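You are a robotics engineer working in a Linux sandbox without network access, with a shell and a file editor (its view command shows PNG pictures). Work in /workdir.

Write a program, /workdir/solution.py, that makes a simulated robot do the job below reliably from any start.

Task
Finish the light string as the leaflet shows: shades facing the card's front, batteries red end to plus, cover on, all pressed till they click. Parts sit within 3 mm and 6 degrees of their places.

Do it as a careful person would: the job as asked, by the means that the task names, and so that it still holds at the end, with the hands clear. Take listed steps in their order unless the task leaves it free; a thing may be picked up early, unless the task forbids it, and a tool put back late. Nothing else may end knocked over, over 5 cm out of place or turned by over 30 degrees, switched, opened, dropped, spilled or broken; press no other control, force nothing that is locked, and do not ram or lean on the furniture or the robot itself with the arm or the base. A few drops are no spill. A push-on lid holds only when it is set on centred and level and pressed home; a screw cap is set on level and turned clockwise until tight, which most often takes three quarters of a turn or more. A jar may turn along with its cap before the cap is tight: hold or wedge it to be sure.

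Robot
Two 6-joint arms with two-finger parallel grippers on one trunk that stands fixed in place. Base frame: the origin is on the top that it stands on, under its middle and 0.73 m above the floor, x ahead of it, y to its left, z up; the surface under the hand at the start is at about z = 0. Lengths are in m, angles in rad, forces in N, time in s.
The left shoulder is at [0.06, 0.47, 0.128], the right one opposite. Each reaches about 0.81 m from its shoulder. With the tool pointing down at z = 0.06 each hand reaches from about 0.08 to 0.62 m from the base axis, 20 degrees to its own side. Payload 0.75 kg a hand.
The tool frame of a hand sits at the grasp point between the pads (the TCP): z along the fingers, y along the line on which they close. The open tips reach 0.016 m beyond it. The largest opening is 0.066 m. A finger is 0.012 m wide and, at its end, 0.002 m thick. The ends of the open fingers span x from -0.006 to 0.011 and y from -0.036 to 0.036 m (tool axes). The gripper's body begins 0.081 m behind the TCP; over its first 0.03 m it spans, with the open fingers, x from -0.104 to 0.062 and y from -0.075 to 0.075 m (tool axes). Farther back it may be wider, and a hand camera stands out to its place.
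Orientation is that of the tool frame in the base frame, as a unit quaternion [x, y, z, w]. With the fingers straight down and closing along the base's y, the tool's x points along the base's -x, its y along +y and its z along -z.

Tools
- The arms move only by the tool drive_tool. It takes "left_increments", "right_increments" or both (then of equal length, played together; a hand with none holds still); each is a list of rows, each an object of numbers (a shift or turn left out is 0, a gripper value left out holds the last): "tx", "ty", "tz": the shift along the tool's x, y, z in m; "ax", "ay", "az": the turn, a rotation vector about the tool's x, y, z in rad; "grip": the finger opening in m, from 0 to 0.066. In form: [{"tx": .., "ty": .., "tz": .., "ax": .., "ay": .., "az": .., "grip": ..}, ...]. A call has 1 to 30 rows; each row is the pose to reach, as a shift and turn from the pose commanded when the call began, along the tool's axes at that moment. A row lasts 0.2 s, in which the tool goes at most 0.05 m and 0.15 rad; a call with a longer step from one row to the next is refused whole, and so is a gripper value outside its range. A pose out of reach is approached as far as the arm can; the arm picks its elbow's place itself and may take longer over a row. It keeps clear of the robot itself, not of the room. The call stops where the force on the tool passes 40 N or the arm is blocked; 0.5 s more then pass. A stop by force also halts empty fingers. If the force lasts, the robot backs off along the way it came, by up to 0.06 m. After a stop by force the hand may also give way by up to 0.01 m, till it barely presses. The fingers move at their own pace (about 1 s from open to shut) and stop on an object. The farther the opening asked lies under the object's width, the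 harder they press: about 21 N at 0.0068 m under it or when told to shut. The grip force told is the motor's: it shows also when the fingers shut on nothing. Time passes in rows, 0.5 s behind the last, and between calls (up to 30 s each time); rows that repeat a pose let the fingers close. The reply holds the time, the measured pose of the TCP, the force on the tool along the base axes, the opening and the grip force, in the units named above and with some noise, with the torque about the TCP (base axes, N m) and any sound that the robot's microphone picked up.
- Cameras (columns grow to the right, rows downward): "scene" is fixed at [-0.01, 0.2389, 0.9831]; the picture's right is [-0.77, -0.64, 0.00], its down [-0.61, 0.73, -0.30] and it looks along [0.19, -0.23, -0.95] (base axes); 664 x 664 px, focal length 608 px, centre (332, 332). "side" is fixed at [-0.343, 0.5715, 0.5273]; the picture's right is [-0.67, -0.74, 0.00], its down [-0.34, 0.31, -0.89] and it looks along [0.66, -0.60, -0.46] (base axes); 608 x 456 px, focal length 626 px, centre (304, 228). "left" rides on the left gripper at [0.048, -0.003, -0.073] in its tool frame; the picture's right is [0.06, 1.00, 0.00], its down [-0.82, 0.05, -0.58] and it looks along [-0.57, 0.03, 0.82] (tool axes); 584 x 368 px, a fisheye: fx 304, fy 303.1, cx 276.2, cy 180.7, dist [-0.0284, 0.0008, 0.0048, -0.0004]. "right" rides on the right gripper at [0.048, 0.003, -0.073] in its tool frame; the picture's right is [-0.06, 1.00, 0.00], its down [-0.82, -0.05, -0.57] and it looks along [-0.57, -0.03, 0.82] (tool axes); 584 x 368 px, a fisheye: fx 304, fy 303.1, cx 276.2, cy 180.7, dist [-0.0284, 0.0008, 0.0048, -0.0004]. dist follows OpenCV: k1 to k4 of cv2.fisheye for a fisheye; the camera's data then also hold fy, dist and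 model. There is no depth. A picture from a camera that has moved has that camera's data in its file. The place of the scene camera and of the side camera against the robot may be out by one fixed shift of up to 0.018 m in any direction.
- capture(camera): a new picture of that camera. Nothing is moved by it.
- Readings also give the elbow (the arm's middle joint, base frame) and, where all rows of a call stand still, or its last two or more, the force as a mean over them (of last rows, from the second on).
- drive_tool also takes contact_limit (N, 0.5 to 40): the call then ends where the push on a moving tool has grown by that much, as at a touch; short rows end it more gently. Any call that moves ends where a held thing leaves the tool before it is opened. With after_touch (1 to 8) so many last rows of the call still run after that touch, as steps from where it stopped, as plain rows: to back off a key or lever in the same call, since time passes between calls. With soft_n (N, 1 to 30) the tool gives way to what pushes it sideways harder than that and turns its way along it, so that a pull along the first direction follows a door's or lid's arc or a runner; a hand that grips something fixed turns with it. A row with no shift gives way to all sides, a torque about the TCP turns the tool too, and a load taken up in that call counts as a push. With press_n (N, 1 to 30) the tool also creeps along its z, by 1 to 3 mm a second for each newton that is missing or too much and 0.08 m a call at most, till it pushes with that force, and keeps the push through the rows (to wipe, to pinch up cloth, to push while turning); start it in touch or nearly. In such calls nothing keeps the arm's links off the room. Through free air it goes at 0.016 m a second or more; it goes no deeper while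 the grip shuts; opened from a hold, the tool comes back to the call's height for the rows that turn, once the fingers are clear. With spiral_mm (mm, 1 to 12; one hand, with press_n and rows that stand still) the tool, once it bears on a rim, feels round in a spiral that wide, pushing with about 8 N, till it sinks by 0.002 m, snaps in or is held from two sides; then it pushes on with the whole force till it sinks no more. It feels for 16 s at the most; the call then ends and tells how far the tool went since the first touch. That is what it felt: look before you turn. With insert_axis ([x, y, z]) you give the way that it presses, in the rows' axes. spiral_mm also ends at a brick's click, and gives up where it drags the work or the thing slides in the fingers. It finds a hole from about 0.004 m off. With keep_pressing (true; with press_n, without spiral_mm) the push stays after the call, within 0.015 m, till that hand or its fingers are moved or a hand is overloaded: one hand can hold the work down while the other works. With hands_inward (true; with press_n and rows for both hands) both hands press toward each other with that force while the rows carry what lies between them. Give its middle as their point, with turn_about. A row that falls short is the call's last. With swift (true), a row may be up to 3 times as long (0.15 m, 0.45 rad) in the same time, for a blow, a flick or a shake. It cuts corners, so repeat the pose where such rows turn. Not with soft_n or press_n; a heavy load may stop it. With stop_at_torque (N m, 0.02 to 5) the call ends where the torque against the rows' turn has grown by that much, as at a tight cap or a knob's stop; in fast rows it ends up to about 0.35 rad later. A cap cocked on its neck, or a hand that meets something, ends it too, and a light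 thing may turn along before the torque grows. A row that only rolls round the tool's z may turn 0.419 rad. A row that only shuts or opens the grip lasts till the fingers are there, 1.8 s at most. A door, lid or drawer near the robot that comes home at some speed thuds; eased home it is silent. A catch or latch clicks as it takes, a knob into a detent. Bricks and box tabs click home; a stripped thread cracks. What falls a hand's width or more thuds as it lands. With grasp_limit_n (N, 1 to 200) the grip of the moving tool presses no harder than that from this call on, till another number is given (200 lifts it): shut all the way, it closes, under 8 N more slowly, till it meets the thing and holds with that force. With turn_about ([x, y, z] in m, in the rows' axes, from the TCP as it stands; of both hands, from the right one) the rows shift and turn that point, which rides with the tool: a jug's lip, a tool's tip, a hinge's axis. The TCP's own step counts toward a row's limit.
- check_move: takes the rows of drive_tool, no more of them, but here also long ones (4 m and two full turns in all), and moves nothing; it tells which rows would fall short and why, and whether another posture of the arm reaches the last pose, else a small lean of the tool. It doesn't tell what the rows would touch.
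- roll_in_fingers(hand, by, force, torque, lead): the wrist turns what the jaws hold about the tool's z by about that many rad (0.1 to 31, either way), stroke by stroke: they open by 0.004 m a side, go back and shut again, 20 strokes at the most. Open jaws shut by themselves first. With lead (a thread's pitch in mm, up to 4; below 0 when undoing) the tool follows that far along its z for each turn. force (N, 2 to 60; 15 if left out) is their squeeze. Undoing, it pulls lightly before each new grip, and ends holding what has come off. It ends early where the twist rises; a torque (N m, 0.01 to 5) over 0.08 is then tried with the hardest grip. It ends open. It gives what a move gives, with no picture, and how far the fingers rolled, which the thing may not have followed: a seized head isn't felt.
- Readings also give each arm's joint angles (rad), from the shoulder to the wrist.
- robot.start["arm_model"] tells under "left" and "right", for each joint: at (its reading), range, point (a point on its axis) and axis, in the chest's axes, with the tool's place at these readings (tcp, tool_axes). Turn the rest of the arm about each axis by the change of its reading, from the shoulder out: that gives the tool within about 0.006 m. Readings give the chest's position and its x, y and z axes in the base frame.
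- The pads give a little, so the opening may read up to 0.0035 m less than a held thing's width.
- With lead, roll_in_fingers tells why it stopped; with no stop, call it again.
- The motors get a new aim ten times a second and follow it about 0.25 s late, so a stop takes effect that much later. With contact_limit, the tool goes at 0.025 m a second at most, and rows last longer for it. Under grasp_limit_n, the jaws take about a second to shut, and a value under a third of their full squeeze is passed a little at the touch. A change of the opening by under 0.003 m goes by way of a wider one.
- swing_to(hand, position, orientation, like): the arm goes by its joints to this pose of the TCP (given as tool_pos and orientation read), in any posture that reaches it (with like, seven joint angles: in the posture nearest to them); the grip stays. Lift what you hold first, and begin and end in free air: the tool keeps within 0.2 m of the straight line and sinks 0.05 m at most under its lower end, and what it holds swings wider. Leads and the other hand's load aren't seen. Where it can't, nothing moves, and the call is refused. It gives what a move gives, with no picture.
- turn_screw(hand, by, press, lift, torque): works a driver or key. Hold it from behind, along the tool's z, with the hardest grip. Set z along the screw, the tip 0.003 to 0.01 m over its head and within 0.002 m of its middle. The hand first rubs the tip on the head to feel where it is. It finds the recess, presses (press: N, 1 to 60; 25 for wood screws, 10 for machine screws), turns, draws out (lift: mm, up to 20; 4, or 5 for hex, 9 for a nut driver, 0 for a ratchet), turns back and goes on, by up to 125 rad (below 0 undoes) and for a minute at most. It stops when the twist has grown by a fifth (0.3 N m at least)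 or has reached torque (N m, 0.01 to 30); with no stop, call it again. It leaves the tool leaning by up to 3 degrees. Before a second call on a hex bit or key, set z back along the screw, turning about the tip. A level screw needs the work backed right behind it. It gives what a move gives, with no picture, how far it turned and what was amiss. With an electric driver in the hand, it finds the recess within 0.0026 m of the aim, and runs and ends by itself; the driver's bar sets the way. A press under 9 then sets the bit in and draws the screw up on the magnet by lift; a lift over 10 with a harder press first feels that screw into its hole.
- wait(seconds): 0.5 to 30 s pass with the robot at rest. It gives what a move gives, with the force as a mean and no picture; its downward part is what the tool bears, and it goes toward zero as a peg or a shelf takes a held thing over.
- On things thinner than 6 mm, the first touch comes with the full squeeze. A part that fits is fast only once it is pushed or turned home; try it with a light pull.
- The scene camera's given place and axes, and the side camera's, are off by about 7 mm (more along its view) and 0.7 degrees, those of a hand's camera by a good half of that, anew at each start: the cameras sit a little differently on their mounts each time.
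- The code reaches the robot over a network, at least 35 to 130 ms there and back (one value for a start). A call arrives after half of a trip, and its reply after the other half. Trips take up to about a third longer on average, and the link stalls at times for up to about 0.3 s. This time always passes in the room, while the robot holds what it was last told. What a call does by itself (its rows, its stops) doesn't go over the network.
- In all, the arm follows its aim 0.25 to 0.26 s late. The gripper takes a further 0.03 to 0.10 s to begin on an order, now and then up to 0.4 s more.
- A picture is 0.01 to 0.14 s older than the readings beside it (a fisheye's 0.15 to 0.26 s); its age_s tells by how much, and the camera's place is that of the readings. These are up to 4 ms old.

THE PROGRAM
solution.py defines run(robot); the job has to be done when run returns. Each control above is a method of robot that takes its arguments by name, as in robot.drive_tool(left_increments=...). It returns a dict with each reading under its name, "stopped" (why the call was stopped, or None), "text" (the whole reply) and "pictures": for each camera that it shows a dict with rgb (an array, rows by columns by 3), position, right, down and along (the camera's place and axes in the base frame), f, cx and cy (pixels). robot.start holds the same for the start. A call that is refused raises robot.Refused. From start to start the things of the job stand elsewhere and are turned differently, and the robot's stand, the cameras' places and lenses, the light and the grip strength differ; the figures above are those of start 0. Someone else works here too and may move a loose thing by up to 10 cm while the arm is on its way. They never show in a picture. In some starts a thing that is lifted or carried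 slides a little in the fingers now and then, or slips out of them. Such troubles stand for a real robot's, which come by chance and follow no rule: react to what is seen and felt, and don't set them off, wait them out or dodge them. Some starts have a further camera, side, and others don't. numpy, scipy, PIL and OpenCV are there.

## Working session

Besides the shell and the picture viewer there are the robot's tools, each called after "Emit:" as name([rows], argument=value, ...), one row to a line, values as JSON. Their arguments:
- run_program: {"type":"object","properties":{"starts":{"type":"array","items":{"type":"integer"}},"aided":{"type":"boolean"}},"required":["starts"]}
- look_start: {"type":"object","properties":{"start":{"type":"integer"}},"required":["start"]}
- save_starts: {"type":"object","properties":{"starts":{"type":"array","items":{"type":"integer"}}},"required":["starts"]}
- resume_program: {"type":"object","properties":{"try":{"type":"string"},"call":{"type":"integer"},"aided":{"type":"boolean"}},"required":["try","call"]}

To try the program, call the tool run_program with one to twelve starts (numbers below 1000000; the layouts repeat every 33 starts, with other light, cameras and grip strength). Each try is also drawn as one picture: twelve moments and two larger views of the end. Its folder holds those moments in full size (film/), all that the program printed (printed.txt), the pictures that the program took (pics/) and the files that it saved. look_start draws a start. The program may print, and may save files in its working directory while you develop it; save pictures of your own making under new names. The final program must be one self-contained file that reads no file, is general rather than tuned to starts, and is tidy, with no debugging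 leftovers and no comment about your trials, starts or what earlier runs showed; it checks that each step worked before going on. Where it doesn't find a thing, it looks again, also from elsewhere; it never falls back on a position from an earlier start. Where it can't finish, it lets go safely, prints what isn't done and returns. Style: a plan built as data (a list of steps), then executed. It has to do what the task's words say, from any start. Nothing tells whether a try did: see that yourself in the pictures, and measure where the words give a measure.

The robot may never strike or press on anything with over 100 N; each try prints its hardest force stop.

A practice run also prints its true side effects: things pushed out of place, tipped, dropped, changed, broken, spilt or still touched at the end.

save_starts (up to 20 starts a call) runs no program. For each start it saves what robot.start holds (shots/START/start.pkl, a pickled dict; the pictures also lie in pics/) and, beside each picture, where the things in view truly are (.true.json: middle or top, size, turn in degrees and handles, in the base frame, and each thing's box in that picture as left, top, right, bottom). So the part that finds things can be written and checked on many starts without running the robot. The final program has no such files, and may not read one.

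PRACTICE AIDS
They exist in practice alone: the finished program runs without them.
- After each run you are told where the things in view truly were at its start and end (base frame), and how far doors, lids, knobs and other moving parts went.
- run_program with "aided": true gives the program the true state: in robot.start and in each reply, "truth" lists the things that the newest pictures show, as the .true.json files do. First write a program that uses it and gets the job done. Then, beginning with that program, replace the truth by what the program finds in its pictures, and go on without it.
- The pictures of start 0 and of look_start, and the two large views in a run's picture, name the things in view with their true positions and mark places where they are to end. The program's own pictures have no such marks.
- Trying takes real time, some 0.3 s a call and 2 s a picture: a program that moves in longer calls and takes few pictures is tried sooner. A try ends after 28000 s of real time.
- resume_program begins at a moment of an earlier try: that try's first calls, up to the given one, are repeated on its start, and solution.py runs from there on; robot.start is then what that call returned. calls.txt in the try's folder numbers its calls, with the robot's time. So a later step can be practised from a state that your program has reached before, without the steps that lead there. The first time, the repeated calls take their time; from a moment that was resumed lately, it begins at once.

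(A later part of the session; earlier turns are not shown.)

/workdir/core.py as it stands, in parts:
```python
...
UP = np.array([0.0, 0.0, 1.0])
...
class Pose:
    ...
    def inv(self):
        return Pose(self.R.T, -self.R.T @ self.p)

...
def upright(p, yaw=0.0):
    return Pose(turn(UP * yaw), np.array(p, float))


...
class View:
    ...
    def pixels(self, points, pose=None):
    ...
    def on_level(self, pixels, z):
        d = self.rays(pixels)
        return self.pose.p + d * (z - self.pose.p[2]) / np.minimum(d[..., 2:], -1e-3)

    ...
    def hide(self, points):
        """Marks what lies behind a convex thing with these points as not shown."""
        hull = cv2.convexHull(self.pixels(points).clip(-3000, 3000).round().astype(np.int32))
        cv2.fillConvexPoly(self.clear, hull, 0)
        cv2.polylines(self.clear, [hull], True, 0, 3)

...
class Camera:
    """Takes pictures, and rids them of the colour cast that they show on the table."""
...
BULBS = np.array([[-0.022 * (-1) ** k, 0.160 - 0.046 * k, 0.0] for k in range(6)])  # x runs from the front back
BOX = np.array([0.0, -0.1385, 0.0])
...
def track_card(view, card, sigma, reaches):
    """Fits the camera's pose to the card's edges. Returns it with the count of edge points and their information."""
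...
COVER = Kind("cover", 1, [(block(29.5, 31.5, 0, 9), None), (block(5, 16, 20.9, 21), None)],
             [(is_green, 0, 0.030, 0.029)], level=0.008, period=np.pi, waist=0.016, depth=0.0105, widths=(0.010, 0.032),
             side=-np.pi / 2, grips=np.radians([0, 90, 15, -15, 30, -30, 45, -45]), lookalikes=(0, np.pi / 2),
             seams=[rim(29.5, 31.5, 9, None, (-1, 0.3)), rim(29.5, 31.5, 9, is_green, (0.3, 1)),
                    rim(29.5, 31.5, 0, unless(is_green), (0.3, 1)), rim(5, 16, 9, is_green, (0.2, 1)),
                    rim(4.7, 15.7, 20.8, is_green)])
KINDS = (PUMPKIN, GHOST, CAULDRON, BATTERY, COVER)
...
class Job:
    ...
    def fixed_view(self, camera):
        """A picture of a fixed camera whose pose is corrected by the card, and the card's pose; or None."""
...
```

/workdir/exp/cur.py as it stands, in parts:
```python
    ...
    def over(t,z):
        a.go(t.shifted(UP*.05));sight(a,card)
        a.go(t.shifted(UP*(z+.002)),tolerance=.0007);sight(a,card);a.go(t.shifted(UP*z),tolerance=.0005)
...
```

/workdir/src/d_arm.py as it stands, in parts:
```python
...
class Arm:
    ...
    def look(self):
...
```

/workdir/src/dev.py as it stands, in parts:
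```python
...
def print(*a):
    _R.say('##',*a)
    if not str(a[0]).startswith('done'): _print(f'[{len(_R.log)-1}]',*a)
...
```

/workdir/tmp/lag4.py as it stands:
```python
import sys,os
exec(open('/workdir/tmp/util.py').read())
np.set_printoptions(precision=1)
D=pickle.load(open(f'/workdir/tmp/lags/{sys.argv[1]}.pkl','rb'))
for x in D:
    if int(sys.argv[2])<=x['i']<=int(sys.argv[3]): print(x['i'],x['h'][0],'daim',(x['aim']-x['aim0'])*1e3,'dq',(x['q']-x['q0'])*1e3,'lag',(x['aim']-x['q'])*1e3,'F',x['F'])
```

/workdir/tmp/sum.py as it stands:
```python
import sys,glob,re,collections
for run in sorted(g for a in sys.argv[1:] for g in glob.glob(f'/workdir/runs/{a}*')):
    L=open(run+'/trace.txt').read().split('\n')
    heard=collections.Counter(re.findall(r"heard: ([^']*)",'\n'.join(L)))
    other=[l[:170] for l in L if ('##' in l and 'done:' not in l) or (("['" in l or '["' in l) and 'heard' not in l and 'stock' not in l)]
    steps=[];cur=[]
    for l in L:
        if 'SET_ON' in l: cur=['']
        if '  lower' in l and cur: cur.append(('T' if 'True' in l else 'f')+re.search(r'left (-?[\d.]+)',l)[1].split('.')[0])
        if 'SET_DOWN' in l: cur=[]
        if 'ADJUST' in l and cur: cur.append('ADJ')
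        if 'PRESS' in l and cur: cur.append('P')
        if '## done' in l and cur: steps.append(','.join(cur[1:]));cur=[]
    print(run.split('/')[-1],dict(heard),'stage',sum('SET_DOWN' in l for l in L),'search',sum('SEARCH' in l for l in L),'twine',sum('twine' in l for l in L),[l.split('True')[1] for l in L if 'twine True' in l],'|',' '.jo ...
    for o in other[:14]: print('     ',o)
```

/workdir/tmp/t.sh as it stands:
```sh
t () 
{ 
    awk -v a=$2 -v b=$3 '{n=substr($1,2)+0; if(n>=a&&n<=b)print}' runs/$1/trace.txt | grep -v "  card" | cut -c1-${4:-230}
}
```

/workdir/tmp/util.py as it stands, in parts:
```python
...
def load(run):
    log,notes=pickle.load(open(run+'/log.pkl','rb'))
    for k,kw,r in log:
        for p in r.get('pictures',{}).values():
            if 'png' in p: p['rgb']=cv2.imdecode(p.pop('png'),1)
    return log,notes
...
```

```bash
cd /workdir; python3 tmp/sum.py 030; grep -h "  lift" runs/030_*/trace.txt | cut -c1-100 | awk 'NR%3==0' | head -40; grep -h -B3 -A6 "  roll" runs/030_start2028/trace.txt | cut -c1-160 | head -60
```

```text
030_start2002 {'snap': 9} stage 2 search 0 twine 1 [' [290.7 496.    0. ]'] | f14,f14,T0 f14,f14,T0,ADJ f15,f15,T1 f14,f15,T1 f13,f13,T-0 f13,f14,T0 f15,f15,f2,P,T0 f10,f15,f11,f4,P,T0 f6,f6,f6,T-0
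030_start2014 {'snap': 9} stage 3 search 0 twine 1 [' [238.8 493.1   0. ]'] | f13,f13,T0,ADJ,ADJ T0 f13,f14,T1 f13,f16,T1 T-0 f13,T0 f8,f7,P,T-0 f9,f8,f11,f5,P,T-0 f6,f5,T-0
030_start2015 {'snap': 9} stage 2 search 0 twine 1 [' [286.9 414.4   0. ]'] | f13,f13,T0 f13,f12,T0,ADJ,ADJ f14,f14,T0 f14,f14,T0 f13,f13,T-0 f13,f13,T-0 f5,P,T-1 f3,P,T-0 f6,f6,T-0
      [874]     ["right hand out of reach, approached as far as the arm can: row 9 (row 9: the arm would meet the robot's body; short by 0.016 m and 0.017 rad)"]
      [874] ## fit the cover: the right hand was stopped: out of reach
030_start2025 {'snap': 9} stage 5 search 0 twine 1 [' [197.3 508.4   0. ]'] | f14,T0,ADJ f13,f13,T-0 f15,f14,T1,ADJ f14,f14,T-0,ADJ,ADJ f13,f13,T-0 f13,f14,T0 f9,f2,P,T-0 f12,T0 f6,f6,T-0
030_start2028 {'snap': 9} stage 1 search 0 twine 3 [' [232.  498.2   0. ]'] | f13,f13,T0 f14,f13,T0,ADJ f13,f13,T0 T0 f13,f12,T-0 f13,f13,T0 f4,P,T-0 f13,f14,f3,P,T-1 f6,f6,T-0
030_start2029 {'snap': 9} stage 3 search 0 twine 1 [' [272.5 466.7   0. ]'] | f13,f13,T0,ADJ,ADJ f13,f13,T0,ADJ,ADJ f13,f13,T0,ADJ,ADJ f12,f13,T0,ADJ f13,f13,T-0 f14,f13,T-0 f15,f3,P,T-0 f15,f3,P,T-1 f10,f6,f6,T-0
      [752] ## fit a cauldron on bulb 6: the left hand does not reach [ 0.3 -0.1  0.1]
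030_start2041 {'snap': 9} stage 2 search 0 twine 1 [' [272.3 434.4   0. ]'] | f14,f13,T0 f13,f12,T0,ADJ,ADJ f14,f15,T1,ADJ,ADJ f13,f13,T0,ADJ,ADJ T-0 T0 f0,P,T0 f3,P,T-0 T-0
030_start2042 {'snap': 9} stage 2 search 0 twine 1 [' [217.7 408.6   0. ]'] | f14,f14,T0 f14,f12,f11,T-0 f14,f15,T1,ADJ,ADJ f13,T0,ADJ,ADJ f13,f13,T-0 f11,T-0 f11,f12,f11,f9,f15,f12,f9,f7,P,T-0 f4,P,T0 f6,f6,f6,T0
[206]   lift 15.9 went [-1.7  1.8 13. ] F [ 0.9 -1.1 -2.5]
[351]   lift 14.4 went [-0.4  0.5 12.9] F [ 2.8 -3.9 -1.7]
[532]   lift 16.5 went [-0.2  0.6 15. ] F [ 2.  -3.6 -1.6]
[651]   lift 15.8 went [-0.5  1.7 15.8] F [ 4.8 -9.9  0.2]
[834]   lift 10.3 went [-1.3 -2.6  7.5] F [ 1.9  4.2 -1.6]
[1002]   lift 7.3 went [-0.4  0.6  7.3] F [ 3.3  4.6 -1.1]
[59]   lift 16.4 went [-1.9  1.7 14.3] F [ 1.6 -1.6 -1.9]
[378]   lift 15.7 went [-0.2  1.8 14.1] F [ 2.9 -3.  -1.2]
[637]   lift 16.4 went [-1.2  0.7 15.8] F [ 5.  -9.4 -0.5]
[830]   lift 12.3 went [-1.3 -2.1 11.4] F [ 2.5  3.5 -1.4]
[989]   lift 8.7 went [ 0.5 -1.4  9.3] F [ 1.9  3.4 -2.1]
[169]   lift 16.7 went [-0.6 -1.2 14.2] F [ 1.9  3.1 -2.5]
[341]   lift 15.6 went [-0.8  2.  13.5] F [ 1.8 -2.3 -1.5]
[524]   lift 16.4 went [ 0.2  0.1 17.6] F [ 3.  -6.2 -1.2]
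[697]   lift 16.4 went [-0.3 -1.5 17. ] F [ 2.8  4.8 -0.7]
[60]   lift 15.7 went [-1.1  0.9 14.9] F [ 1.7 -3.  -1. ]
[330]   lift 15.0 went [-0.8  1.4 13.7] F [ 1.9 -2.1 -2.3]
[584]   lift 16.0 went [-0.3  0.  16.2] F [ 1.8 -6.6 -1.2]
[817]   lift 16.1 went [-0.4  1.7 14.2] F [ 1.4 -5.7 -1.5]
[992]   lift 8.4 went [-0.2 -1.4  7.7] F [ 2.3  5.3 -1.9]
[73]   lift 16.4 went [-1.2  2.2 16.6] F [ 1.4 -2.4 -2. ]
[196]   lift 16.2 went [-1.9 -4.1 15.8] F [ 0.9  3.4 -2.3]
[468]   lift 16.7 went [-1.4  1.4 16.3] F [ 1.9 -2.5 -1.4]
[596]   lift 16.1 went [-0.9  1.2 16.7] F [ 2.8 -9.2  0.4]
[906]   lift 7.2 went [-0.2 -1.8  7.3] F [ 2.   4.3 -0.7]
[89]   lift 16.7 went [-0.6  0.8 16.5] F [ 1.2 -2.3 -1.4]
[408]   lift 16.3 went [-1.6  2.7 16.4] F [ 2.1 -4.8 -1.2]
[585]   lift 16.3 went [-0.8  0.1 15.9] F [2.7 8.1 0. ]
[831]   lift 16.0 went [-1.5  1.4 13.1] F [ 0.9 -2.6 -1.8]
[1028]   lift 5.5 went [-0.1 -1.4  6. ] F [ 2.8  4.3 -1.3]
[1195]   lift 7.3 went [-0.3 -0.8  5.8] F [ 2.6  4.  -0.1]
[169]   lift 16.4 went [-1.1 -1.3 14.4] F [ 4.1  6.6 -1. ]
[354]   lift 15.0 went [-1.5  2.1 13.2] F [ 1.8 -1.2 -2.7]
[63]   lift 15.5 went [-1.   0.4 14.7] F [ 1.8 -3.3 -1.9]
[197]   lift 17.9 went [-1.   0.3 18.9] F [ 2.2  4.2 -0.8]
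[327]   lift 15.0 went [-0.4  1.6 12.9] F [ 3.1 -3.1 -2. ]
[595]   lift 17.0 went [ 0.8 -0.2 16.9] F [ 1.9 -4.5 -0.3]
[795]   lift 8.8 went [-1.  -0.5  7.4] F [ 2.1  2.9 -2.1]
[856]   lift 5.9 went [-0.1  1.1  7.2] F [ 3.2  3.2 -1.7]
[1117]   lift 7.6 went [ 0.  -0.9  7.4] F [ 3.7  3.9 -0.8]
[242]    face shown 1.31 turn -0.2 yaw 7.4
[242]    load pumpkin n 1 share 0.74 moved [ 3.7  7.5  3.5  0.3 -0.3  0.5] at [ 3.5 -0.3 23.5]
[242]    card 127 [ 1.  -0.1 -0.4 -0.  -1.1 -0.1]
[243]   roll 14.6 went [  0.6  -2.  250.1  -0.   -0.1   0.3]
[244]   grip 0.0525 -> 0.0521 tool [251.7  51.3  42.2] Fz -0.3
[245]   let go [247.7  49.9  16.6] yaw -0.4
[248]    card 299 [ 0.1 -0.9 -0.4 -0.8  0.2  0.5]
[248]    fit inspect pumpkin share 0.89 moved [-1.1  0.9  0.5 -1.   0.1  0.7] at [247.1  50.6  16.7]
[248]    face shown 1.01 turn -3.5 yaw -3.6
[248] INSPECT [  0.    0.  -60.4  -1.    0.1   0.7]
```

```bash
cd /workdir && for r in runs/030_*; do echo $r; grep -E "ADJUST|  roll|INSPECT|face shown" $r/trace.txt | awk '/ADJUST/{p=1; print last; next} {if(p&&/roll/)printf "   %s %s (in hand %s)", $2,$3,f; if(/face/)f=$NF; if(/INSPECT/){last=""; if(p){printf " -> %s\n", $0}; p=0}}' | grep -v '^$' | cut -c1-120; done; . tmp/t.sh; t 030_start2042 700 900 220 | grep -v lift | head -50
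```

```text
runs/030_start2002
   roll 14.7 (in hand 7.5) -> [285] INSPECT [  0.    0.  -48.9  -1.2   0.    1. ]
runs/030_start2014
   roll -14.8 (in hand -7.3) -> [131] INSPECT [ 0.   0.  98.8 -0.7  0.1  0.7]
   roll -5.3 (in hand -2.5) -> [152] INSPECT [ 0.   0.  15.7 -1.   0.1  1. ]
runs/030_start2015
   roll 14.4 (in hand -155.5) -> [246] INSPECT [  0.    0.  -65.2  -0.8  -0.1   0.2]
   roll 3.9 (in hand 77.2) -> [268] INSPECT [ 0.   0.   3.8 -0.8  0.3  0.4]
runs/030_start2025
   roll 14.4 (in hand 7.2) -> [109] INSPECT [  0.    0.  -60.3  -1.3   0.    1. ]
   roll 15.0 (in hand 8.2) -> [402] INSPECT [  0.    0.  -58.4  -1.6  -0.2   0.3]
   roll -14.1 (in hand -7.2) -> [642] INSPECT [ 0.   0.  68.8 -1.8  0.2  0.5]
   roll -4.2 (in hand -2.1) -> [660] INSPECT [ 0.   0.   3.8 -1.9  0.2  0.7]
runs/030_start2028
   roll 14.6 (in hand 7.4) -> [248] INSPECT [  0.    0.  -60.4  -1.    0.1   0.7]
runs/030_start2029
   roll -14.8 (in hand -7.5) -> [136] INSPECT [ 0.   0.  80.1 -1.1  0.3  1. ]
   roll -4.4 (in hand -1.9) -> [161] INSPECT [ 0.   0.   5.6 -1.2 -0.   1.2]
   roll -14.8 (in hand -7.0) -> [335] INSPECT [ 0.   0.  63.6 -0.8 -0.   0.5]
   roll -3.6 (in hand -1.8) -> [354] INSPECT [ 0.   0.  11.6 -0.4 -0.1 -0. ]
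   roll 14.8 (in hand 7.9) -> [495] INSPECT [  0.    0.  -64.6  -1.5  -0.4   0.4]
   roll 4.2 (in hand 2.5) -> [515] INSPECT [ 0.   0.   6.7 -1.5  0.   0.3]
   roll 14.1 (in hand 7.0) -> [631] INSPECT [  0.    0.  -59.7  -1.7  -0.    0.6]
runs/030_start2041
   roll 14.7 (in hand 7.5) -> [252] INSPECT [  0.    0.  -78.3  -0.9  -0.1   0.7]
   roll 4.5 (in hand 2.0) -> [276] INSPECT [ 0.   0.  -0.2 -1.3  0.1  1.1]
   roll 13.5 (in hand 6.8) -> [409] INSPECT [  0.    0.  -88.7  -1.8  -0.2   0.4]
   roll 5.1 (in hand 2.7) -> [430] INSPECT [ 0.   0.  -8.2 -1.6 -0.3  0.3]
   roll -14.6 (in hand -7.2) -> [557] INSPECT [ 0.   0.  83.  -2.2  0.4  1. ]
   roll -5.2 (in hand -2.9) -> [575] INSPECT [ 0.   0.  -2.  -1.9  0.2  0.8]
runs/030_start2042
   roll -15.1 (in hand -8.3) -> [380] INSPECT [ 0.   0.  62.3 -2.   0.   0.7]
   roll -4.2 (in hand -2.3) -> [397] INSPECT [ 0.   0.  -9.9 -2.2  0.   0.9]
   roll 14.6 (in hand 7.5) -> [501] INSPECT [  0.    0.  -96.9  -1.9  -0.1   0.8]
   roll 5.6 (in hand 2.7) -> [525] INSPECT [ 0.   0.  -0.4 -2.1  0.   1.2]
[708]   lower False left 11.8 miss [-1.1  0.6 -8.3] z [59.3 56.2 54.6 52.9 51.4 51.3 50.  49.2 45.7] Fz [1.7 1.9 3.  2.1 1.5 2.2 2.4 2.7 6.2 4.9 6.9 1.6]
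[713]    load cauldron n 1 share 1.00 moved [   2.6 -113.1    0.4   -1.5   -0.    -0.2] at [ 3.1 -0.2 20.7]
[735]     ['heard: snap']
[736]   lower True left -0.5 miss [-2.9 -0.5  0.5] z [50.7 49.9 44.8 43.1 41.2 39.4 38.6 37.7 37.7] Fz [1.2 1.9 2.2 0.6 1.3 1.6 1.2 1.7 2.4 4.6 3.5 5.1 2.1 1.7 4.4 1.5 3.4 9.8 9.4]
[737]   grip 0.0508 -> 0.0509 tool [306.8 -80.5  33.6] Fz 1.2
[738]   let go [302.2 -79.5  15.9] yaw -0.6
[741]    fit inspect cauldron share 0.93 moved [-8.4 10.8  0.7 -0.7 -0.3  0.4] at [302.3 -80.3  16.4]
[741] INSPECT [ 0.   0.   0.  -0.7 -0.3  0.4]
[741] ## done: fit a cauldron on bulb 6
[741] STUDY right battery [ 293. -290.    4.] yaw 0.0
[744]    locate True battery share 0.96 moved [ 2.4  1.4  3.  -0.1] at [ 294.4 -287.     3.9] yaw 0.1
[745] PICK battery [ 294.4 -287.     3.9] yaw 0.1 right [ 294.4 -287.     3.9] yaw 0.1 [0. 0. 0. 0.]
[748]    locate True battery share 0.97 moved [-3.7 -2.  -1.6 -0.2] at [ 292.4 -288.5    3.7] yaw -0.1
[756]   lower False left 1.5 miss [ 0.3  0.1 -1.5] z [24.3 22.2 21.4 21.4] Fz [1.7 1.9 8.2 7.6]
[757]   grip 0 -> 0.0128 tool [ 292.  -291.1   22.2] Fz 6.1
[758] SET_ON right [ 296.  -148.5   14.5] yaw 0.0 
[761]    load battery n 1 share 0.94 moved [ -0.1 -10.1  -5.1   0.9  -0.3   0.9] at [ 4.1 -0.3 17.7]
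[765]    load battery n 1 share 1.02 moved [ 0.  -3.8 -1.5 -0.1  0.   0.2] at [ 4.  -0.2 17.8]
[778]   lower False left 11.6 miss [ -0.8  -1.6 -11.6] z [51.2 50.3 49.8 48.5 48.1 46.3 45.3 44.4 44.4] Fz [1.3 0.3 1.3 1.5 4.6 3.9 4.8 5.8 2.2]
[782]    load battery n 1 share 0.95 moved [  -0.3 -111.7    2.9   -0.3    0.2   -1.5] at [ 3.6 -0.1 16.3]
[794]   lower False left 12.2 miss [ -0.3  -1.  -12.2] z [48.3 48.3 47.1 46.6 45.  43.8 43.5 43.4 43.4] Fz [2.4 1.8 2.1 2.1 5.  5.1 4.1 6.2 7.8 5.3]
[799]    load battery n 1 share 0.75 moved [ -0.8 -24.8   5.3   1.    0.   -3.1] at [ 4.6 -0.  13.2]
[817]   lower False left 11.6 miss [ -0.7  -0.6 -11.6] z [45.3 43.7 43.1 41.8 40.6 40.1 40.1 40.  40. ] Fz [1.9 1.2 1.4 2.5 5.  4.1 4.  4.  4.5 8.3 5.9]
[821]    load battery n 1 share 0.70 moved [ -0.4 -22.3   2.7   0.1   0.1  -1. ] at [ 4.7  0.  12.2]
[838]   lower False left 9.3 miss [-0.4 -1.9 -9.3] z [47.4 46.  43.6 43.  41.  39.6 37.5 37.1 37.1] Fz [2.1 1.1 2.4 1.7 2.6 2.3 3.1 3.3 7.8 5.8]
[842]    load battery n 1 share 0.72 moved [ -0.5 -19.9   2.    0.1  -0.1   0.5] at [ 4.8 -0.1 12.7]
[855]   lower False left 15.1 miss [ -0.   -1.1 -14.9] z [45.7 44.3 43.8 43.  43.1 42.9 42.7] Fz [1.8 0.6 1.3 2.9 3.8 6.9 0.2]
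[859]    load battery n 1 share 0.78 moved [ -0.2 -14.6   0.8  -0.3  -0.    0.2] at [ 4.6 -0.1 13. ]
[877]   lower False left 12.3 miss [ -0.3  -0.7 -12.4] z [44.1 42.5 42.2 41.8 41.3 40.9 40.8 40.5 40.6] Fz [2.3 1.5 1.8 2.  1.5 1.6 3.7 5.5 5.1 8.7 5.1]
[882]    load battery n 1 share 0.77 moved [ -0.8 -19.5   3.3  -0.3  -0.    0.4] at [ 4.2 -0.2 13.3]
[898]   lower False left 9.3 miss [-0.7 -2.6 -9.3] z [45.3 45.4 43.8 41.7 41.3 39.5 38.8 38.1 38.1] Fz [2.4 1.1 2.8 2.  4.5 4.  5.4 6.  2.8]
```

```bash
cd /workdir && python3 tmp/lags.py 030; cat > tmp/lag3.py <<'E'
import sys,os
exec(open('/workdir/tmp/util.py').read())
np.set_printoptions(precision=1)
R=[]
for f in sorted(glob.glob('/workdir/tmp/lags/'+sys.argv[1]+'*.pkl')):
    D=pickle.load(open(f,'rb'))
    for k,x in enumerate(D):
        if x['snap'] and x['w']>.02:
            y=D[k+1];z=D[k+2]
            d=(y['p']+y['R'][:,2]*.025)-(x['p']+x['R'][:,2]*.025)
            e=(z['p']+z['R'][:,2]*.025)-(y['p']+y['R'][:,2]*.025)
            R.append((d[2]*1e3,np.linalg.norm(d[:2])*1e3,e[2]*1e3,np.linalg.norm(e[:2])*1e3,x['F'][2],y['F'][2],z['F'][2],(y['J']@(y['aim']-y['aim0']))[5]*1e3,f[-17:-4],x['i'],x['w']))
A=np.array([r[:8] for r in R]);print(len(A),'ease dz, dxy, open dz, dxy, F snap, F eased, F open, aim dz');print(np.percentile(A,[0,5,25,50,75,90,97,100],axis=0))
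for r in sorted(R,reverse=True)[:4]:print(np.array(r[:8]),r[8:])
E
python3 tmp/lag3.py 030; python3 tmp/lag4.py 030_start2042 752 758;  python3 tmp/lag4.py 030_start2042 728 738; python3 tmp/lag4.py 030_start2042 808 819
```

```text
48 ease dz, dxy, open dz, dxy, F snap, F eased, F open, aim dz
[[-0.5  0.  -3.6  0.   0.3  0.4 -0.6 -0.3]
 [-0.4  0.  -2.8  0.1  2.4  1.9 -0.4 -0.1]
 [-0.   0.  -1.5  0.4  4.9  4.3  0.6  0.8]
 [ 0.   0.  -0.8  0.7  6.9  5.2  1.1  1.2]
 [ 0.   0.1 -0.2  1.1  7.8  6.3  1.6  2. ]
 [ 0.   0.1  0.   1.6  8.6  7.4  1.9  2.6]
 [ 0.1  0.2  0.1  2.  10.3  9.3  2.2  2.8]
 [ 0.1  0.3  0.2  2.4 12.2  9.4  2.8  5.1]]
[0.1 0.  0.  0.7 7.4 3.7 1.2 2. ] ('030_start2015', 471, 0.0318)
[ 0.1  0.  -1.1  0.4  7.7  6.3  2.1  1. ] ('030_start2025', 756, 0.0363)
[ 0.   0.1 -0.9  0.   8.4  5.5  1.3  0.8] ('030_start2025', 380, 0.0316)
[ 0.   0.2 -0.1  0.4  8.1  1.9  0.3  5.1] ('030_start2014', 574, 0.0367)
752 r daim [   3.1  105.2   31.2   -4.7 -103.7    3.6] dq [   1.2   86.5   32.1   -1.7 -105.3   -0.6] lag [  0.1  12.2  -3.3 -11.7  12.9  -1.5] F [1.2 0.9 3.3]
753 r daim [ 0.   5.1  2.5  0.  -7.6 -0. ] dq [ -0.3  10.1   2.1   0.3 -10.1  -1. ] lag [  0.4   7.2  -2.9 -12.   15.4  -0.5] F [0.6 0.8 1.7]
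754 r daim [ 0.   5.2  2.4 -0.1 -6.  -0. ] dq [ 0.8  7.2  0.2 -0.5 -3.5  0.9] lag [ -0.3   5.2  -0.7 -11.6  12.9  -1.4] F [-0.1 -1.   1.9]
755 r daim [ 0.   5.2  2.4  0.  -7.6 -0. ] dq [-0.3  0.6  2.9  0.3 -3.4 -3.5] lag [ -0.    9.9  -1.3 -11.9   8.7   2.1] F [-0.1 -1.2  8.2]
756 r daim [-0.3 -4.6  0.5  0.3  4.2 -3.5] dq [0. 0. 0. 0. 0. 0.] lag [ -0.3   5.2  -0.7 -11.6  12.9  -1.4] F [-1.  -2.   7.6]
757 r daim [-0. -0.  0.  0. -0. -0.] dq [ 5.2 -0.1 -1.  -5.7  0.3  3.5] lag [-5.5  5.3  0.2 -5.9 12.7 -4.9] F [-0.5 -0.6  6.1]
758 r daim [  -5.4 -159.1 -124.4    2.7  257.4    5.5] dq [  -2.6 -146.4 -103.1    3.4  251.2    3.2] lag [ -8.3  -7.4 -21.1  -6.6  18.9  -2.7] F [ 0.8 -0.5 -2.5]
728 r daim [ 0.   2.7  2.7  0.2 -5.4 -0.6] dq [-1.3  0.6  2.3  2.4 -8.7 -1.1] lag [-1.7  7.  12.2  2.7 -1.7 -2.3] F [0.8 1.  3.5]
729 r daim [ 0.   2.8  2.6  0.2 -5.4 -0.6] dq [-1.2 -0.9  4.2 -0.5 -8.8  0.1] lag [-0.5 10.7 10.6  3.4  1.7 -3. ] F [0.9 0.6 5.1]
730 r daim [ 0.   2.8  2.6  0.2 -5.3 -0.6] dq [-1.1  9.1  3.2 -0.2 -7.8 -0.5] lag [ 0.6  4.3 10.   3.8  4.2 -3. ] F [2.8 1.4 2.1]
731 r daim [ 0.   2.8  2.5  0.2 -5.3 -0.6] dq [-0.2  2.9  1.3  0.3 -4.3  1. ] lag [ 0.8  4.2 11.2  3.7  3.1 -4.6] F [1.5 1.3 1.7]
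732 r daim [ 0.   2.8  2.5  0.2 -5.3 -0.6] dq [ 0.1  2.3  3.1  0.4 -5.3 -0.9] lag [ 0.8  4.8 10.6  3.5  3.1 -4.3] F [1.  1.8 4.4]
733 r daim [ 0.   2.9  2.4  0.2 -5.3 -0.6] dq [-0.2  2.7  2.1  0.4 -4.8  0.9] lag [ 1.   5.  10.9  3.3  2.6 -5.8] F [1.9 1.6 1.5]
734 r daim [ 0.   2.9  2.4  0.2 -5.3 -0.6] dq [ 0.8 -0.   2.8 -1.5 -4.1  0.8] lag [ 0.2  8.  10.6  5.   1.4 -7.2] F [1.5 2.  3.4]
735 r daim [ 0.   2.9  2.3  0.2 -5.3 -0.6] dq [-1.2  2.  -0.1  1.5 -3.5 -0.2] lag [ 1.4  8.9 13.   3.8 -0.4 -7.6] F [1.5 0.4 9.8]
736 r daim [-0.4 -3.8 -2.  -0.4  3.   1.8] dq [ 0.1  0.2 -0.4 -0.   0.2  0.2] lag [ 0.8  4.8 11.4  3.3  2.4 -5.9] F [1.9 1.3 9.4]
737 r daim [ 0. -0.  0.  0. -0. -0.] dq [-0.3  1.   7.6  1.  -5.7 -1.8] lag [ 1.2  3.7  3.7  2.4  8.1 -4.1] F [0.8 1.1 1.2]
738 r daim [  -3.2  -94.8 -107.5   -7.6  160.8   19.5] dq [  0.3 -71.1 -90.8  -3.5 159.8  14.6] lag [ -2.4 -20.  -12.9  -1.7   9.1   0.8] F [-0.2 -0.1 -3.5]
808 r daim [-0.  -0.   0.   5.6 -2.5 -0. ] dq [-0.1  0.9  2.1  0.6 -3.   0.5] lag [-5.7  4.3  0.5  4.8 13.4 -3.7] F [-1.  -0.2  1.2]
809 r daim [ 0.  -0.   0.   5.9 -3.2 -0. ] dq [-0.9  1.1 -0.3 18.7 -1.1 -4.4] lag [-4.8  3.2  0.8 -8.  11.2  0.7] F [ 0.  -0.3  1.4]
810 r daim [ 0.   3.8  2.5 -5.4 -9.1 -1.1] dq [ 0.   3.8  0.5 -4.4 -4.1 -0.7] lag [-4.9  3.2  2.8 -9.   6.2  0.3] F [1.  1.5 2.5]
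811 r daim [ 0.   3.9  2.5 -2.1 -8.  -1.1] dq [ 0.3  1.7 -0.  -2.4 -3.7  1.4] lag [-5.1  5.4  5.3 -8.7  1.8 -2.2] F [-1.3  0.   5. ]
812 r daim [ 0.   3.9  2.5  0.7 -6.3 -1.1] dq [ 1.2  2.9  1.3 -2.1 -8.3  1.5] lag [-6.3  6.4  6.5 -5.9  3.9 -4.9] F [ 0.  -0.2  4.1]
813 r daim [ 0.   3.9  2.4 -1.4 -2.9 -1.1] dq [-0.2  2.7  1.3  0.9 -6.1 -0.1] lag [-6.1  7.7  7.6 -8.3  7.  -5.9] F [-0.4  1.5  4. ]
814 r daim [-0.  -0.   0.  -2.4  5.1 -0. ] dq [ 3.1 -1.1  3.1 -8.  -3.9  0.7] lag [-9.2  8.8  4.5 -2.6 16.1 -6.6] F [-1.2  1.5  4. ]
815 r daim [-0.  -0.   0.  -1.4  3.9 -0. ] dq [ 0.8  0.3 -1.  -3.1  2.5  3.1] lag [-10.    8.4   5.5  -0.9  17.5  -9.8] F [-1.6  0.8  4.5]
816 r daim [ 0.   4.   2.4  0.1 -3.2 -1.1] dq [ 0.1 -0.2  0.7 -0.2 -0.5  1.6] lag [-10.1  12.6   7.2  -0.5  14.8 -12.5] F [0.7 1.4 8.3]
817 r daim [ 5.3 -9.4 -4.4 -8.5 -8.7 12.8] dq [ 0.8  0.3 -0.6 -2.7  0.4 -0.2] lag [-5.6  3.   3.4 -6.3  5.7  0.5] F [-0.7  0.3  5.9]
818 r daim [ -0.  -45.5   0.    0.   14.7  -0. ] dq [ -0.  -29.    2.6 -10.   11.8  10.5] lag [ -5.6 -13.6   0.8   3.7   8.7  -9.9] F [ 3.2  2.9 -3. ]
819 r daim [ -4.1  25.9 -36.5   9.9  44.6  -3.8] dq [ -3.2   5.4 -20.2  14.5  37.2 -11.3] lag [ -6.5   6.9 -15.5  -0.9  16.   -2.4] F [-2.1 -3.4  0.1]
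```

```bash
cd /workdir && cp -r src keep/src_030; cat src/a_geom.py src/b_view.py; sed -n 40,65p src/c_card.py; awk 'length>120{print FILENAME": "FNR": "length}' src/[a-h]_*.py; python3 -m pyflakes core.py 2>&1 | head
```

```text
"""Assemble the light string: shades on their bulbs, batteries in the box, cover on top.

All places are kept in a world frame that is tied to the card and lies close to the base frame.
The hands' readings are corrected by what their cameras see of the card and of their own fingers.
"""
from copy import copy
from dataclasses import dataclass
from itertools import islice, product

import cv2
import numpy as np
from scipy.ndimage import binary_fill_holes, binary_opening
from scipy.spatial.transform import Rotation

UP = np.array([0.0, 0.0, 1.0])
DOWN = np.diag([-1.0, 1.0, -1.0])  # tool axes with the fingers down and the camera on the robot's side


class Trouble(Exception):
    """A step did not work out."""


# ---------------------------------------------------------------- geometry

def turn(vector):
    return cv2.Rodrigues(np.asarray(vector, float))[0]


def rotvec(matrix):
    return Rotation.from_matrix(matrix).as_rotvec()


def wrap(angle, period=2 * np.pi):
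    return (angle + period / 2) % period - period / 2


def unit(v):
    return v / (np.linalg.norm(v, axis=-1, keepdims=True) + 1e-12)


def heading(v):
    return np.arctan2(v[1], v[0])


def flat(angle):
    """Level unit vectors with these headings."""
    return np.stack([np.cos(angle), np.sin(angle), np.zeros_like(angle)], -1)


def rectangle(half, step):
    """Points along the sides of a level rectangle, and their outward directions."""
    points, outward = [], []
    for axis, side in product((0, 1), (-1, 1)):
        for along in np.arange(step - half[1 - axis], half[1 - axis] - step / 2, step):
            outward.append(side * np.eye(3)[axis])
            points.append(half[axis] * outward[-1] + along * np.eye(3)[1 - axis])
    return np.array(points), np.array(outward)


@dataclass
class Pose:
    R: np.ndarray
    p: np.ndarray

    def __matmul__(self, other):
        if isinstance(other, Pose):
            return Pose(self.R @ other.R, self.R @ other.p + self.p)
        return np.asarray(other) @ self.R.T + self.p

    def inv(self):
        return Pose(self.R.T, -self.R.T @ self.p)

    def shifted(self, by):
        return Pose(self.R, self.p + by)

    def spun(self, angle):
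        """Turned about its own z."""
        return Pose(self.R @ turn(UP * angle), self.p)

    def nudged(self, x):
        """Turned by x[:3] about its own origin and shifted by x[3:], both in the outer frame's axes."""
        return Pose(turn(x[:3]) @ self.R, self.p + x[3:])

    def minus(self, other):
        return np.r_[rotvec(self.R @ other.R.T), self.p - other.p]

    @property
    def yaw(self):
        return heading(self.R[:, 1]) - np.pi / 2

    @property
    def tilt(self):
        return np.arccos(np.clip(self.R[2, 2], -1, 1))


def upright(p, yaw=0.0):
    return Pose(turn(UP * yaw), np.array(p, float))


def hanging(p, yaw=0.0, pitch=0.0, roll=0.0):
    """A tool pose with the fingers down; a positive pitch swings the wrist toward the camera's side."""
    return Pose(turn(UP * yaw) @ DOWN @ turn([0, -pitch, 0]) @ turn([roll, 0, 0]), np.array(p, float))


# ---------------------------------------------------------------- pictures

class View:
    """A picture with its lens; pose is the camera's place, as given at first and then as corrected."""

    def __init__(self, picture):
        self.rgb = picture["rgb"].astype(np.float32)
        self.f = np.array([picture["f"], picture.get("fy", picture["f"])])
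        self.c = np.array([picture["cx"], picture["cy"]])
        self.dist = np.array(picture["dist"]) if picture.get("model") == "fisheye" else None
        u, _, vt = np.linalg.svd(np.array([picture[k] for k in ("right", "down", "along")], float).T)
        self.given = self.pose = Pose(u @ vt, np.array(picture["position"], float))
        self.clear = np.ones(self.rgb.shape[:2], np.float32)  # 0 where something is in the way

    def bend(self, angle):
        a, k = angle * angle, self.dist
        return 1 + a * (k[0] + a * (k[1] + a * (k[2] + a * k[3])))

    def pixels(self, points, pose=None):
        pose = pose or self.pose
        x = (np.asarray(points) - pose.p) @ pose.R
        if self.dist is None:
            return x[..., :2] / np.maximum(x[..., 2:], 1e-3) * self.f + self.c
        r = np.hypot(x[..., 0], x[..., 1]) + 1e-12
        angle = np.minimum(np.arctan2(r, x[..., 2]), 1.7)
        return x[..., :2] * (angle * self.bend(angle) / r)[..., None] * self.f + self.c

    def rays(self, pixels):
        m = (np.asarray(pixels, float) - self.c) / self.f
        if self.dist is None:
            return unit(np.concatenate([m, np.ones_like(m[..., :1])], -1)) @ self.pose.R.T
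        angle = bent = np.linalg.norm(m, axis=-1, keepdims=True) + 1e-12
        for _ in range(5):
            angle = bent / self.bend(angle)
        return np.concatenate([m * np.sin(angle) / bent, np.cos(angle)], -1) @ self.pose.R.T

    def on_level(self, pixels, z):
        d = self.rays(pixels)
        return self.pose.p + d * (z - self.pose.p[2]) / np.minimum(d[..., 2:], -1e-3)

    def sample(self, pixels, image=None):
        at = np.asarray(pixels, np.float32)
        grid = at.reshape(at.shape[0], -1, 2)
        out = cv2.remap(self.rgb if image is None else image, grid[..., 0], grid[..., 1], cv2.INTER_LINEAR)
        return out.reshape(at.shape[:-1] + out.shape[2:])

    def shows(self, pixels):
        return self.sample(pixels, self.clear) > 0.99

    def hide(self, points):
        """Marks what lies behind a convex thing with these points as not shown."""
        hull = cv2.convexHull(self.pixels(points).clip(-3000, 3000).round().astype(np.int32))
        cv2.fillConvexPoly(self.clear, hull, 0)
        cv2.polylines(self.clear, [hull], True, 0, 3)

    def from_above(self, middle, half, cell):
        """A level square around a point as seen from straight above: its points, their colours, and which are seen."""
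        ticks = np.arange(-round(half / cell), round(half / cell) + 1) * cell
        points = np.stack(np.meshgrid(ticks, ticks, [0.0], indexing="ij"), -1)[:, :, 0] + middle
        at = self.pixels(points)
        return points, self.sample(at, cv2.GaussianBlur(self.rgb, (0, 0), 0.8)), self.shows(at)

    def normals(self, points, tangents, outward, pose=None):
        """Pixels of edge points, and the edges' unit normals in the picture on the outward side."""
        u = self.pixels(points, pose)
        t = self.pixels(points + 1e-4 * tangents, pose) - u
        n = unit(np.stack([t[:, 1], -t[:, 0]], 1))
        side = (n * (self.pixels(points + 1e-4 * outward, pose) - u)).sum(1, keepdims=True)
        return u, np.where(side < 0, -n, n)

    def edges(self, u, n, reach, level, least, inside=None, outside=None):
        """Seeks along each normal for a fall of level(colour) between the colours inside and outside.

        Returns the places found and their weights, which are 0 where there is no such edge.
        """
        s = np.arange(-reach - 2.5, reach + 2.6, 0.5)
        at = u[:, None] + s[None, :, None] * n[:, None]
        colour = self.sample(at)
        v = level(colour)
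        fall = np.zeros(v.shape[:2], np.float32)
        step = v[:, :-4] - v[:, 4:]
        fall[:, 2:-2] = step if step.ndim == 2 else np.linalg.norm(step, axis=-1)
        clear = self.shows(at)
        ok = np.zeros(fall.shape, bool)
        ok[:, 5:-5] = clear[:, :-10] & clear[:, 10:] & (fall[:, 5:-5] >= np.maximum(fall[:, 4:-6], fall[:, 6:-4]))
        if inside:
            ok[:, 5:-5] &= inside(colour)[:, 1:-9]
        if outside:
            ok[:, 5:-5] &= outside(colour)[:, 10:]
        score = np.where(ok & (fall > least), np.minimum(fall, 4 * least) + 0.01 * fall, 0)
        j = (score * np.exp(-0.5 * (s / reach) ** 2)).argmax(1).clip(3, len(s) - 4)
        i = np.arange(len(j))
        near = np.arange(-3, 4)
        w = (fall[i[:, None], j[:, None] + near] - 0.5 * fall[i, j][:, None]).clip(0)
        offset = s[j] + 0.5 * (w @ near) / (w.sum(1) + 1e-9)
        return u + n * offset[:, None], (score[i, j] > 0).astype(float)


def refine(pose, residuals, prior, sigma, scale, rounds=5):
    """Robust Gauss-Newton on a pose; prior and sigma hold it where the residuals (pixels, about scale) say little.

    Returns the pose, the residuals there, and the information matrix of the residuals alone.
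    """
    hold = scale / np.asarray(sigma, float)
    for _ in range(rounds):
        e = residuals(pose)
        J = np.stack([(residuals(pose.nudged(d)) - e) / 1e-5 for d in 1e-5 * np.eye(6)], 1)
        w = 1 / (1 + (e / scale) ** 2)
        info = J.T @ (J * w[:, None])
        pose = pose.nudged(-np.linalg.solve(info + np.diag(hold ** 2), J.T @ (w * e) + hold ** 2 * pose.minus(prior)))
    return pose, residuals(pose), info


def brightness(c):
    return c.max(-1)


def tint(c):
    """Colours recast so that a change of hue counts for more than one of light."""
    return c @ np.array([[0.33, 1.0, 0.0], [0.33, -1.0, -1.5], [0.33, 0.0, 1.5]], np.float32)


def colour_test(red, blue, light):
    """A test for colours whose red/green and blue/green ratios and brightness lie in these ranges."""
    def test(c):
        g = c[..., 1] + 1
        values = ((c[..., 0] + 1) / g, (c[..., 2] + 1) / g, brightness(c))
        return np.all([(v > low) & (v < high) for v, (low, high) in zip(values, (red, blue, light))], 0)
    return test


def unless(test):
    return lambda c: ~test(c)


TABLE_HUE = np.array([1.1, 1.0, 0.88])  # red, green and blue of the table top in a picture with no cast
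is_pale = colour_test((0.8, 1.5), (0.65, 1.15), (60, 250))
is_navy = colour_test((0.9, 1.45), (0.97, 1.42), (15, 135))
is_orange = colour_test((1.55, 9), (0, 0.85), (40, 256))
is_white = colour_test((0.87, 1.35), (0.72, 1.08), (50, 256))
is_purple = colour_test((1.15, 2.2), (1.32, 3), (18, 256))
is_lime = colour_test((0.7, 1.05), (0.2, 0.75), (55, 256))
is_green = colour_test((0.3, 0.93), (0.3, 1.0), (12, 125))
is_olive = colour_test((0.3, 1.3), (0.25, 0.9), (12, 125))
is_blue = colour_test((0.2, 0.93), (1.17, 3), (22, 256))
is_red = colour_test((2.4, 20), (0.45, 1.5), (25, 256))
is_tan = colour_test((1.15, 1.6), (0.52, 0.785), (30, 256))


def is_plain(c):
    """Where a view from above shows the bare table, or what is as pale."""
    return is_white(c) & (brightness(c) > 0.55 * np.percentile(brightness(c), 80))


class Camera:
    """Takes pictures, and rids them of the colour cast that they show on the table."""

    def __init__(self, robot, name):
        self.robot, self.name, self.casts = robot, name, []
        self.first = self.balanced(robot.start)

    def look(self):
        return self.balanced(self.robot.capture(camera=self.name))

    def balanced(self, reply):
        view = View(reply["pictures"][self.name])
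        colours = view.rgb[::3, ::3].reshape(-1, 3)
        pale = colours[is_pale(colours)]
        if len(pale) > 0.05 * len(colours):
            self.casts.append(np.median(pale / pale[:, 1:2], 0) / TABLE_HUE)
        if self.casts:
            view.rgb = np.minimum(view.rgb / np.median(self.casts, 0).astype(np.float32), 255)
        return view


                d = np.linalg.norm(x - bulb, axis=-1)
                pattern[d < RING_RADIUS] = [0, 0, 0, -0.5]
                pattern[(d < RING_RADIUS) & (d > 0.010), k % 3] = 1
            response = cv2.matchTemplate(layers, pattern.astype(np.float32), cv2.TM_CCORR)
            _, score, _, (j, i) = cv2.minMaxLoc(response / scale ** 2)
            if score > best[0]:
                best = (score, upright(card.p + [(i - margin) * cell, (j - margin) * cell, 0], yaw), scale)
    return best[1:]


def track_card(view, card, sigma, reaches):
    """Fits the camera's pose to the card's edges. Returns it with the count of edge points and their information."""
    points, tangents, outward, colours = CARD_EDGES
    points, tangents, outward = card @ points, tangents @ card.R.T, outward @ card.R.T
    rows = np.arange(len(points))
    pose = view.pose
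    for reach in reaches:
        u, n = view.normals(points, tangents, outward, pose)
        found, w = view.edges(u, n, reach, brightness, 9, outside=is_navy,
                              inside=lambda c: np.stack([test(c) for test in PRINT_COLOURS])[colours, rows])
        seen = (w > 0) & view.shows(u - 2 * n)
        pose, e, info = refine(pose, lambda at: ((view.pixels(points[seen], at) - found[seen]) * n[seen]).sum(1),
                               view.pose, sigma, reach / 5, 3)
    return pose, int((abs(e) < 0.7).sum()), info


src/e_parts.py: 123: 122
src/f_room.py: 5: 126
src/f_room.py: 6: 125
src/f_room.py: 182: 123
src/f_room.py: 187: 125
src/g_job.py: 9: 124
src/g_job.py: 51: 122
src/g_job.py: 90: 122
src/g_job.py: 103: 121
src/g_job.py: 225: 122
src/g_job.py: 230: 121
src/g_job.py: 386: 124
src/g_job.py: 399: 123
python3.13: No module named pyflakes
```

View /workdir/runs/029_start2029/film.png

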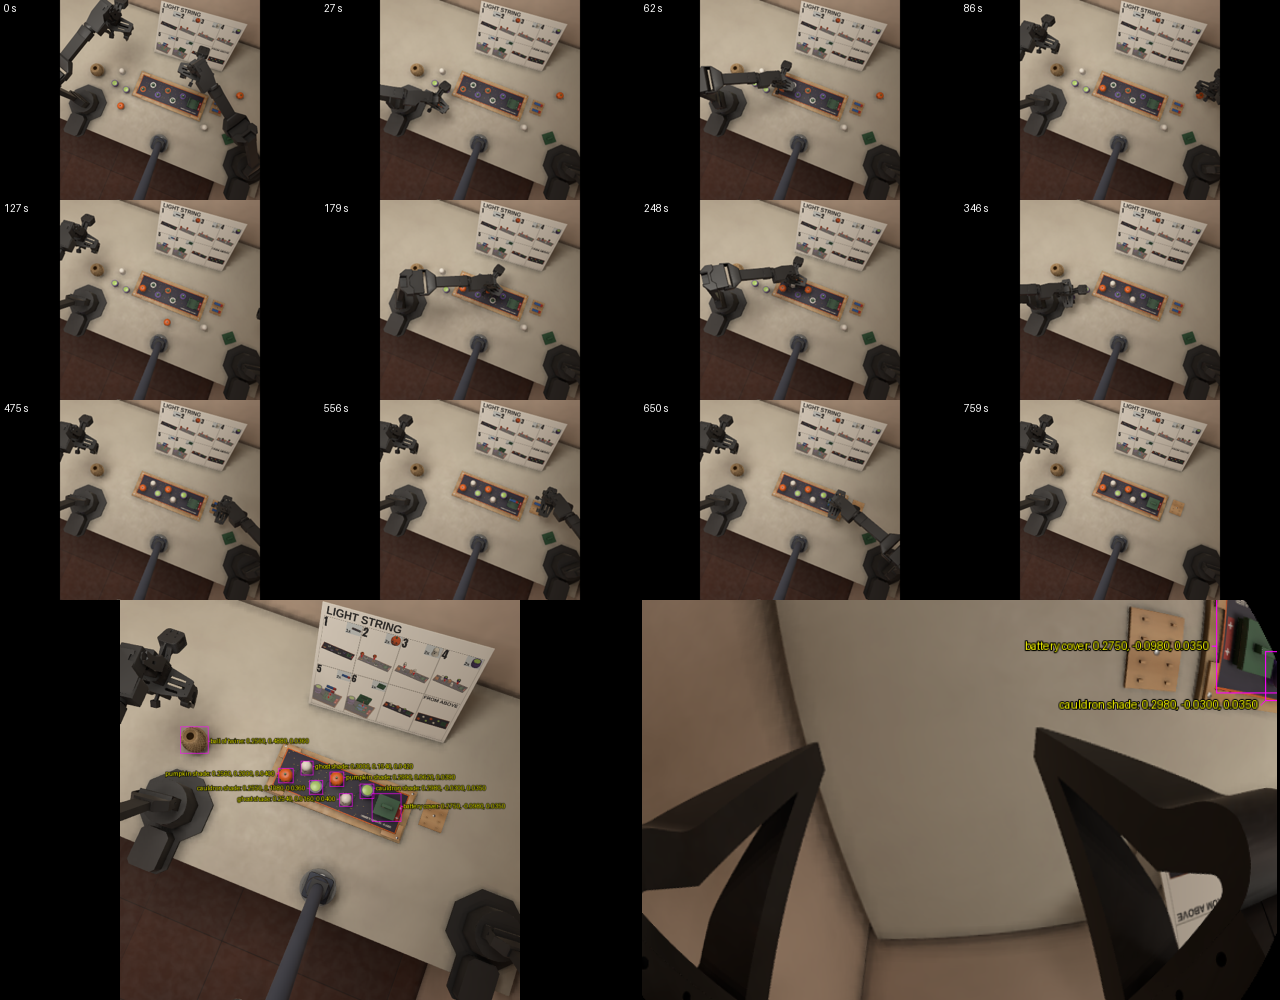

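```bash
cd /workdir && ls runs/029_start2029/film; cat > tmp/cardmove.py <<'E'
import sys
exec(open('/workdir/tmp/util.py').read())
np.set_printoptions(precision=1)
CORN=np.array([[i*.06,j*.19,0] for j in(1,-1) for i in(-1,1)])
for run in sorted(g for a in sys.argv[1:] for g in glob.glob(f'/workdir/runs/{a}*')):
    log,notes=pickle.load(open(run+'/log.pkl','rb'))
    p=dict(log[0][2]['pictures']['scene'])
    fs=sorted(glob.glob(run+'/film/*.png'))
    fs=[f for f in fs if cv2.imread(f).shape==cv2.imdecode(p['png'],1).shape]
    n=[x for x in notes if x['t']=='card'][0]
    c3=[i for i,(k,_,_) in enumerate(log) if k=='capture'][0]
    p0=dict(log[c3][2]['pictures']['scene']);p0['rgb']=cv2.imdecode(p0.pop('png'),1)
    class R:
        start={'pictures':{'scene':p0}}
        def capture(s,camera):return {'pictures':{'scene':s.p}}
    r=R();r.p=p0;cam=Camera(r,'scene');over,card=Job.fixed_view(None,cam)
    r.p=dict(p0,rgb=cv2.imread([f for f in fs if 'end' not in f][-1])[...,::-1]);v=cam.look();v.pose=over.pose
    for k,b in enumerate(BULBS): v.hide(card@upright(b+UP*.004)@KINDS[k%3].cloud)
    v.hide(card@upright(BOX+UP*.0105)@COVER.cloud)
    pose,count,_=track_card(v,card,[.03]*3+[.03]*3,(4,2,2))
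    now=v.pose@pose.inv()@card
    # planar reading: where the corners seem to be on the card's old level
    d=v.on_level(v.pixels(now@CORN),card.p[2])-card@CORN
    print(run[-13:],int(p0['f']),count,(d[:,:2]*1000).ravel(),'max %.1f'%(abs(d).max()*1000))
E
python3 tmp/cardmove.py 029 030 028 016_start16 026_start16
```

```text
00_0s.png
01_27s.png
02_62s.png
03_86s.png
04_127s.png
05_179s.png
06_248s.png
07_346s.png
08_475s.png
09_556s.png
10_650s.png
11_759s.pngTraceback (most recent call last):
  File "/workdir/tmp/cardmove.py", line 17, in <module>
    r.p=dict(p0,rgb=cv2.imread([f for f in fs if 'end' not in f][-1])[...,::-1]);v=cam.look();v.pose=over.pose
                               ~~~~~~~~~~~~~~~~~~~~~~~~~~~~~~~~~^^^^
IndexError: list index out of range
```

```bash
cd /workdir && python3 - <<'E'
import cv2,glob
for r in('029_start2029','029_start2028','030_start2041'):
    print([cv2.imread(f).shape for f in sorted(glob.glob(f'runs/{r}/film/*'))[-1:]],[ (f[-14:],cv2.imread(f).shape) for f in sorted(glob.glob(f'runs/{r}/pics/*scene*.png'))], sorted(glob.glob(f'runs/{r}/pics/*'))[-4:])
E
```

```text
[(400, 640, 3)] [('/000_scene.png', (664, 664, 3)), ('/004_scene.png', (664, 664, 3))] ['runs/029_start2029/pics/701_right.json', 'runs/029_start2029/pics/701_right.png', 'runs/029_start2029/pics/722_right.json', 'runs/029_start2029/pics/722_right.png']
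[(400, 640, 3)] [('/000_scene.png', (664, 664, 3)), ('/004_scene.png', (664, 664, 3))] ['runs/029_start2028/pics/805_right.json', 'runs/029_start2028/pics/805_right.png', 'runs/029_start2028/pics/820_right.json', 'runs/029_start2028/pics/820_right.png']
[(400, 640, 3)] [('/000_scene.png', (664, 664, 3)), ('/004_scene.png', (664, 664, 3))] ['runs/030_start2041/pics/970_right.json', 'runs/030_start2041/pics/970_right.png', 'runs/030_start2041/pics/988_right.json', 'runs/030_start2041/pics/988_right.png']
```

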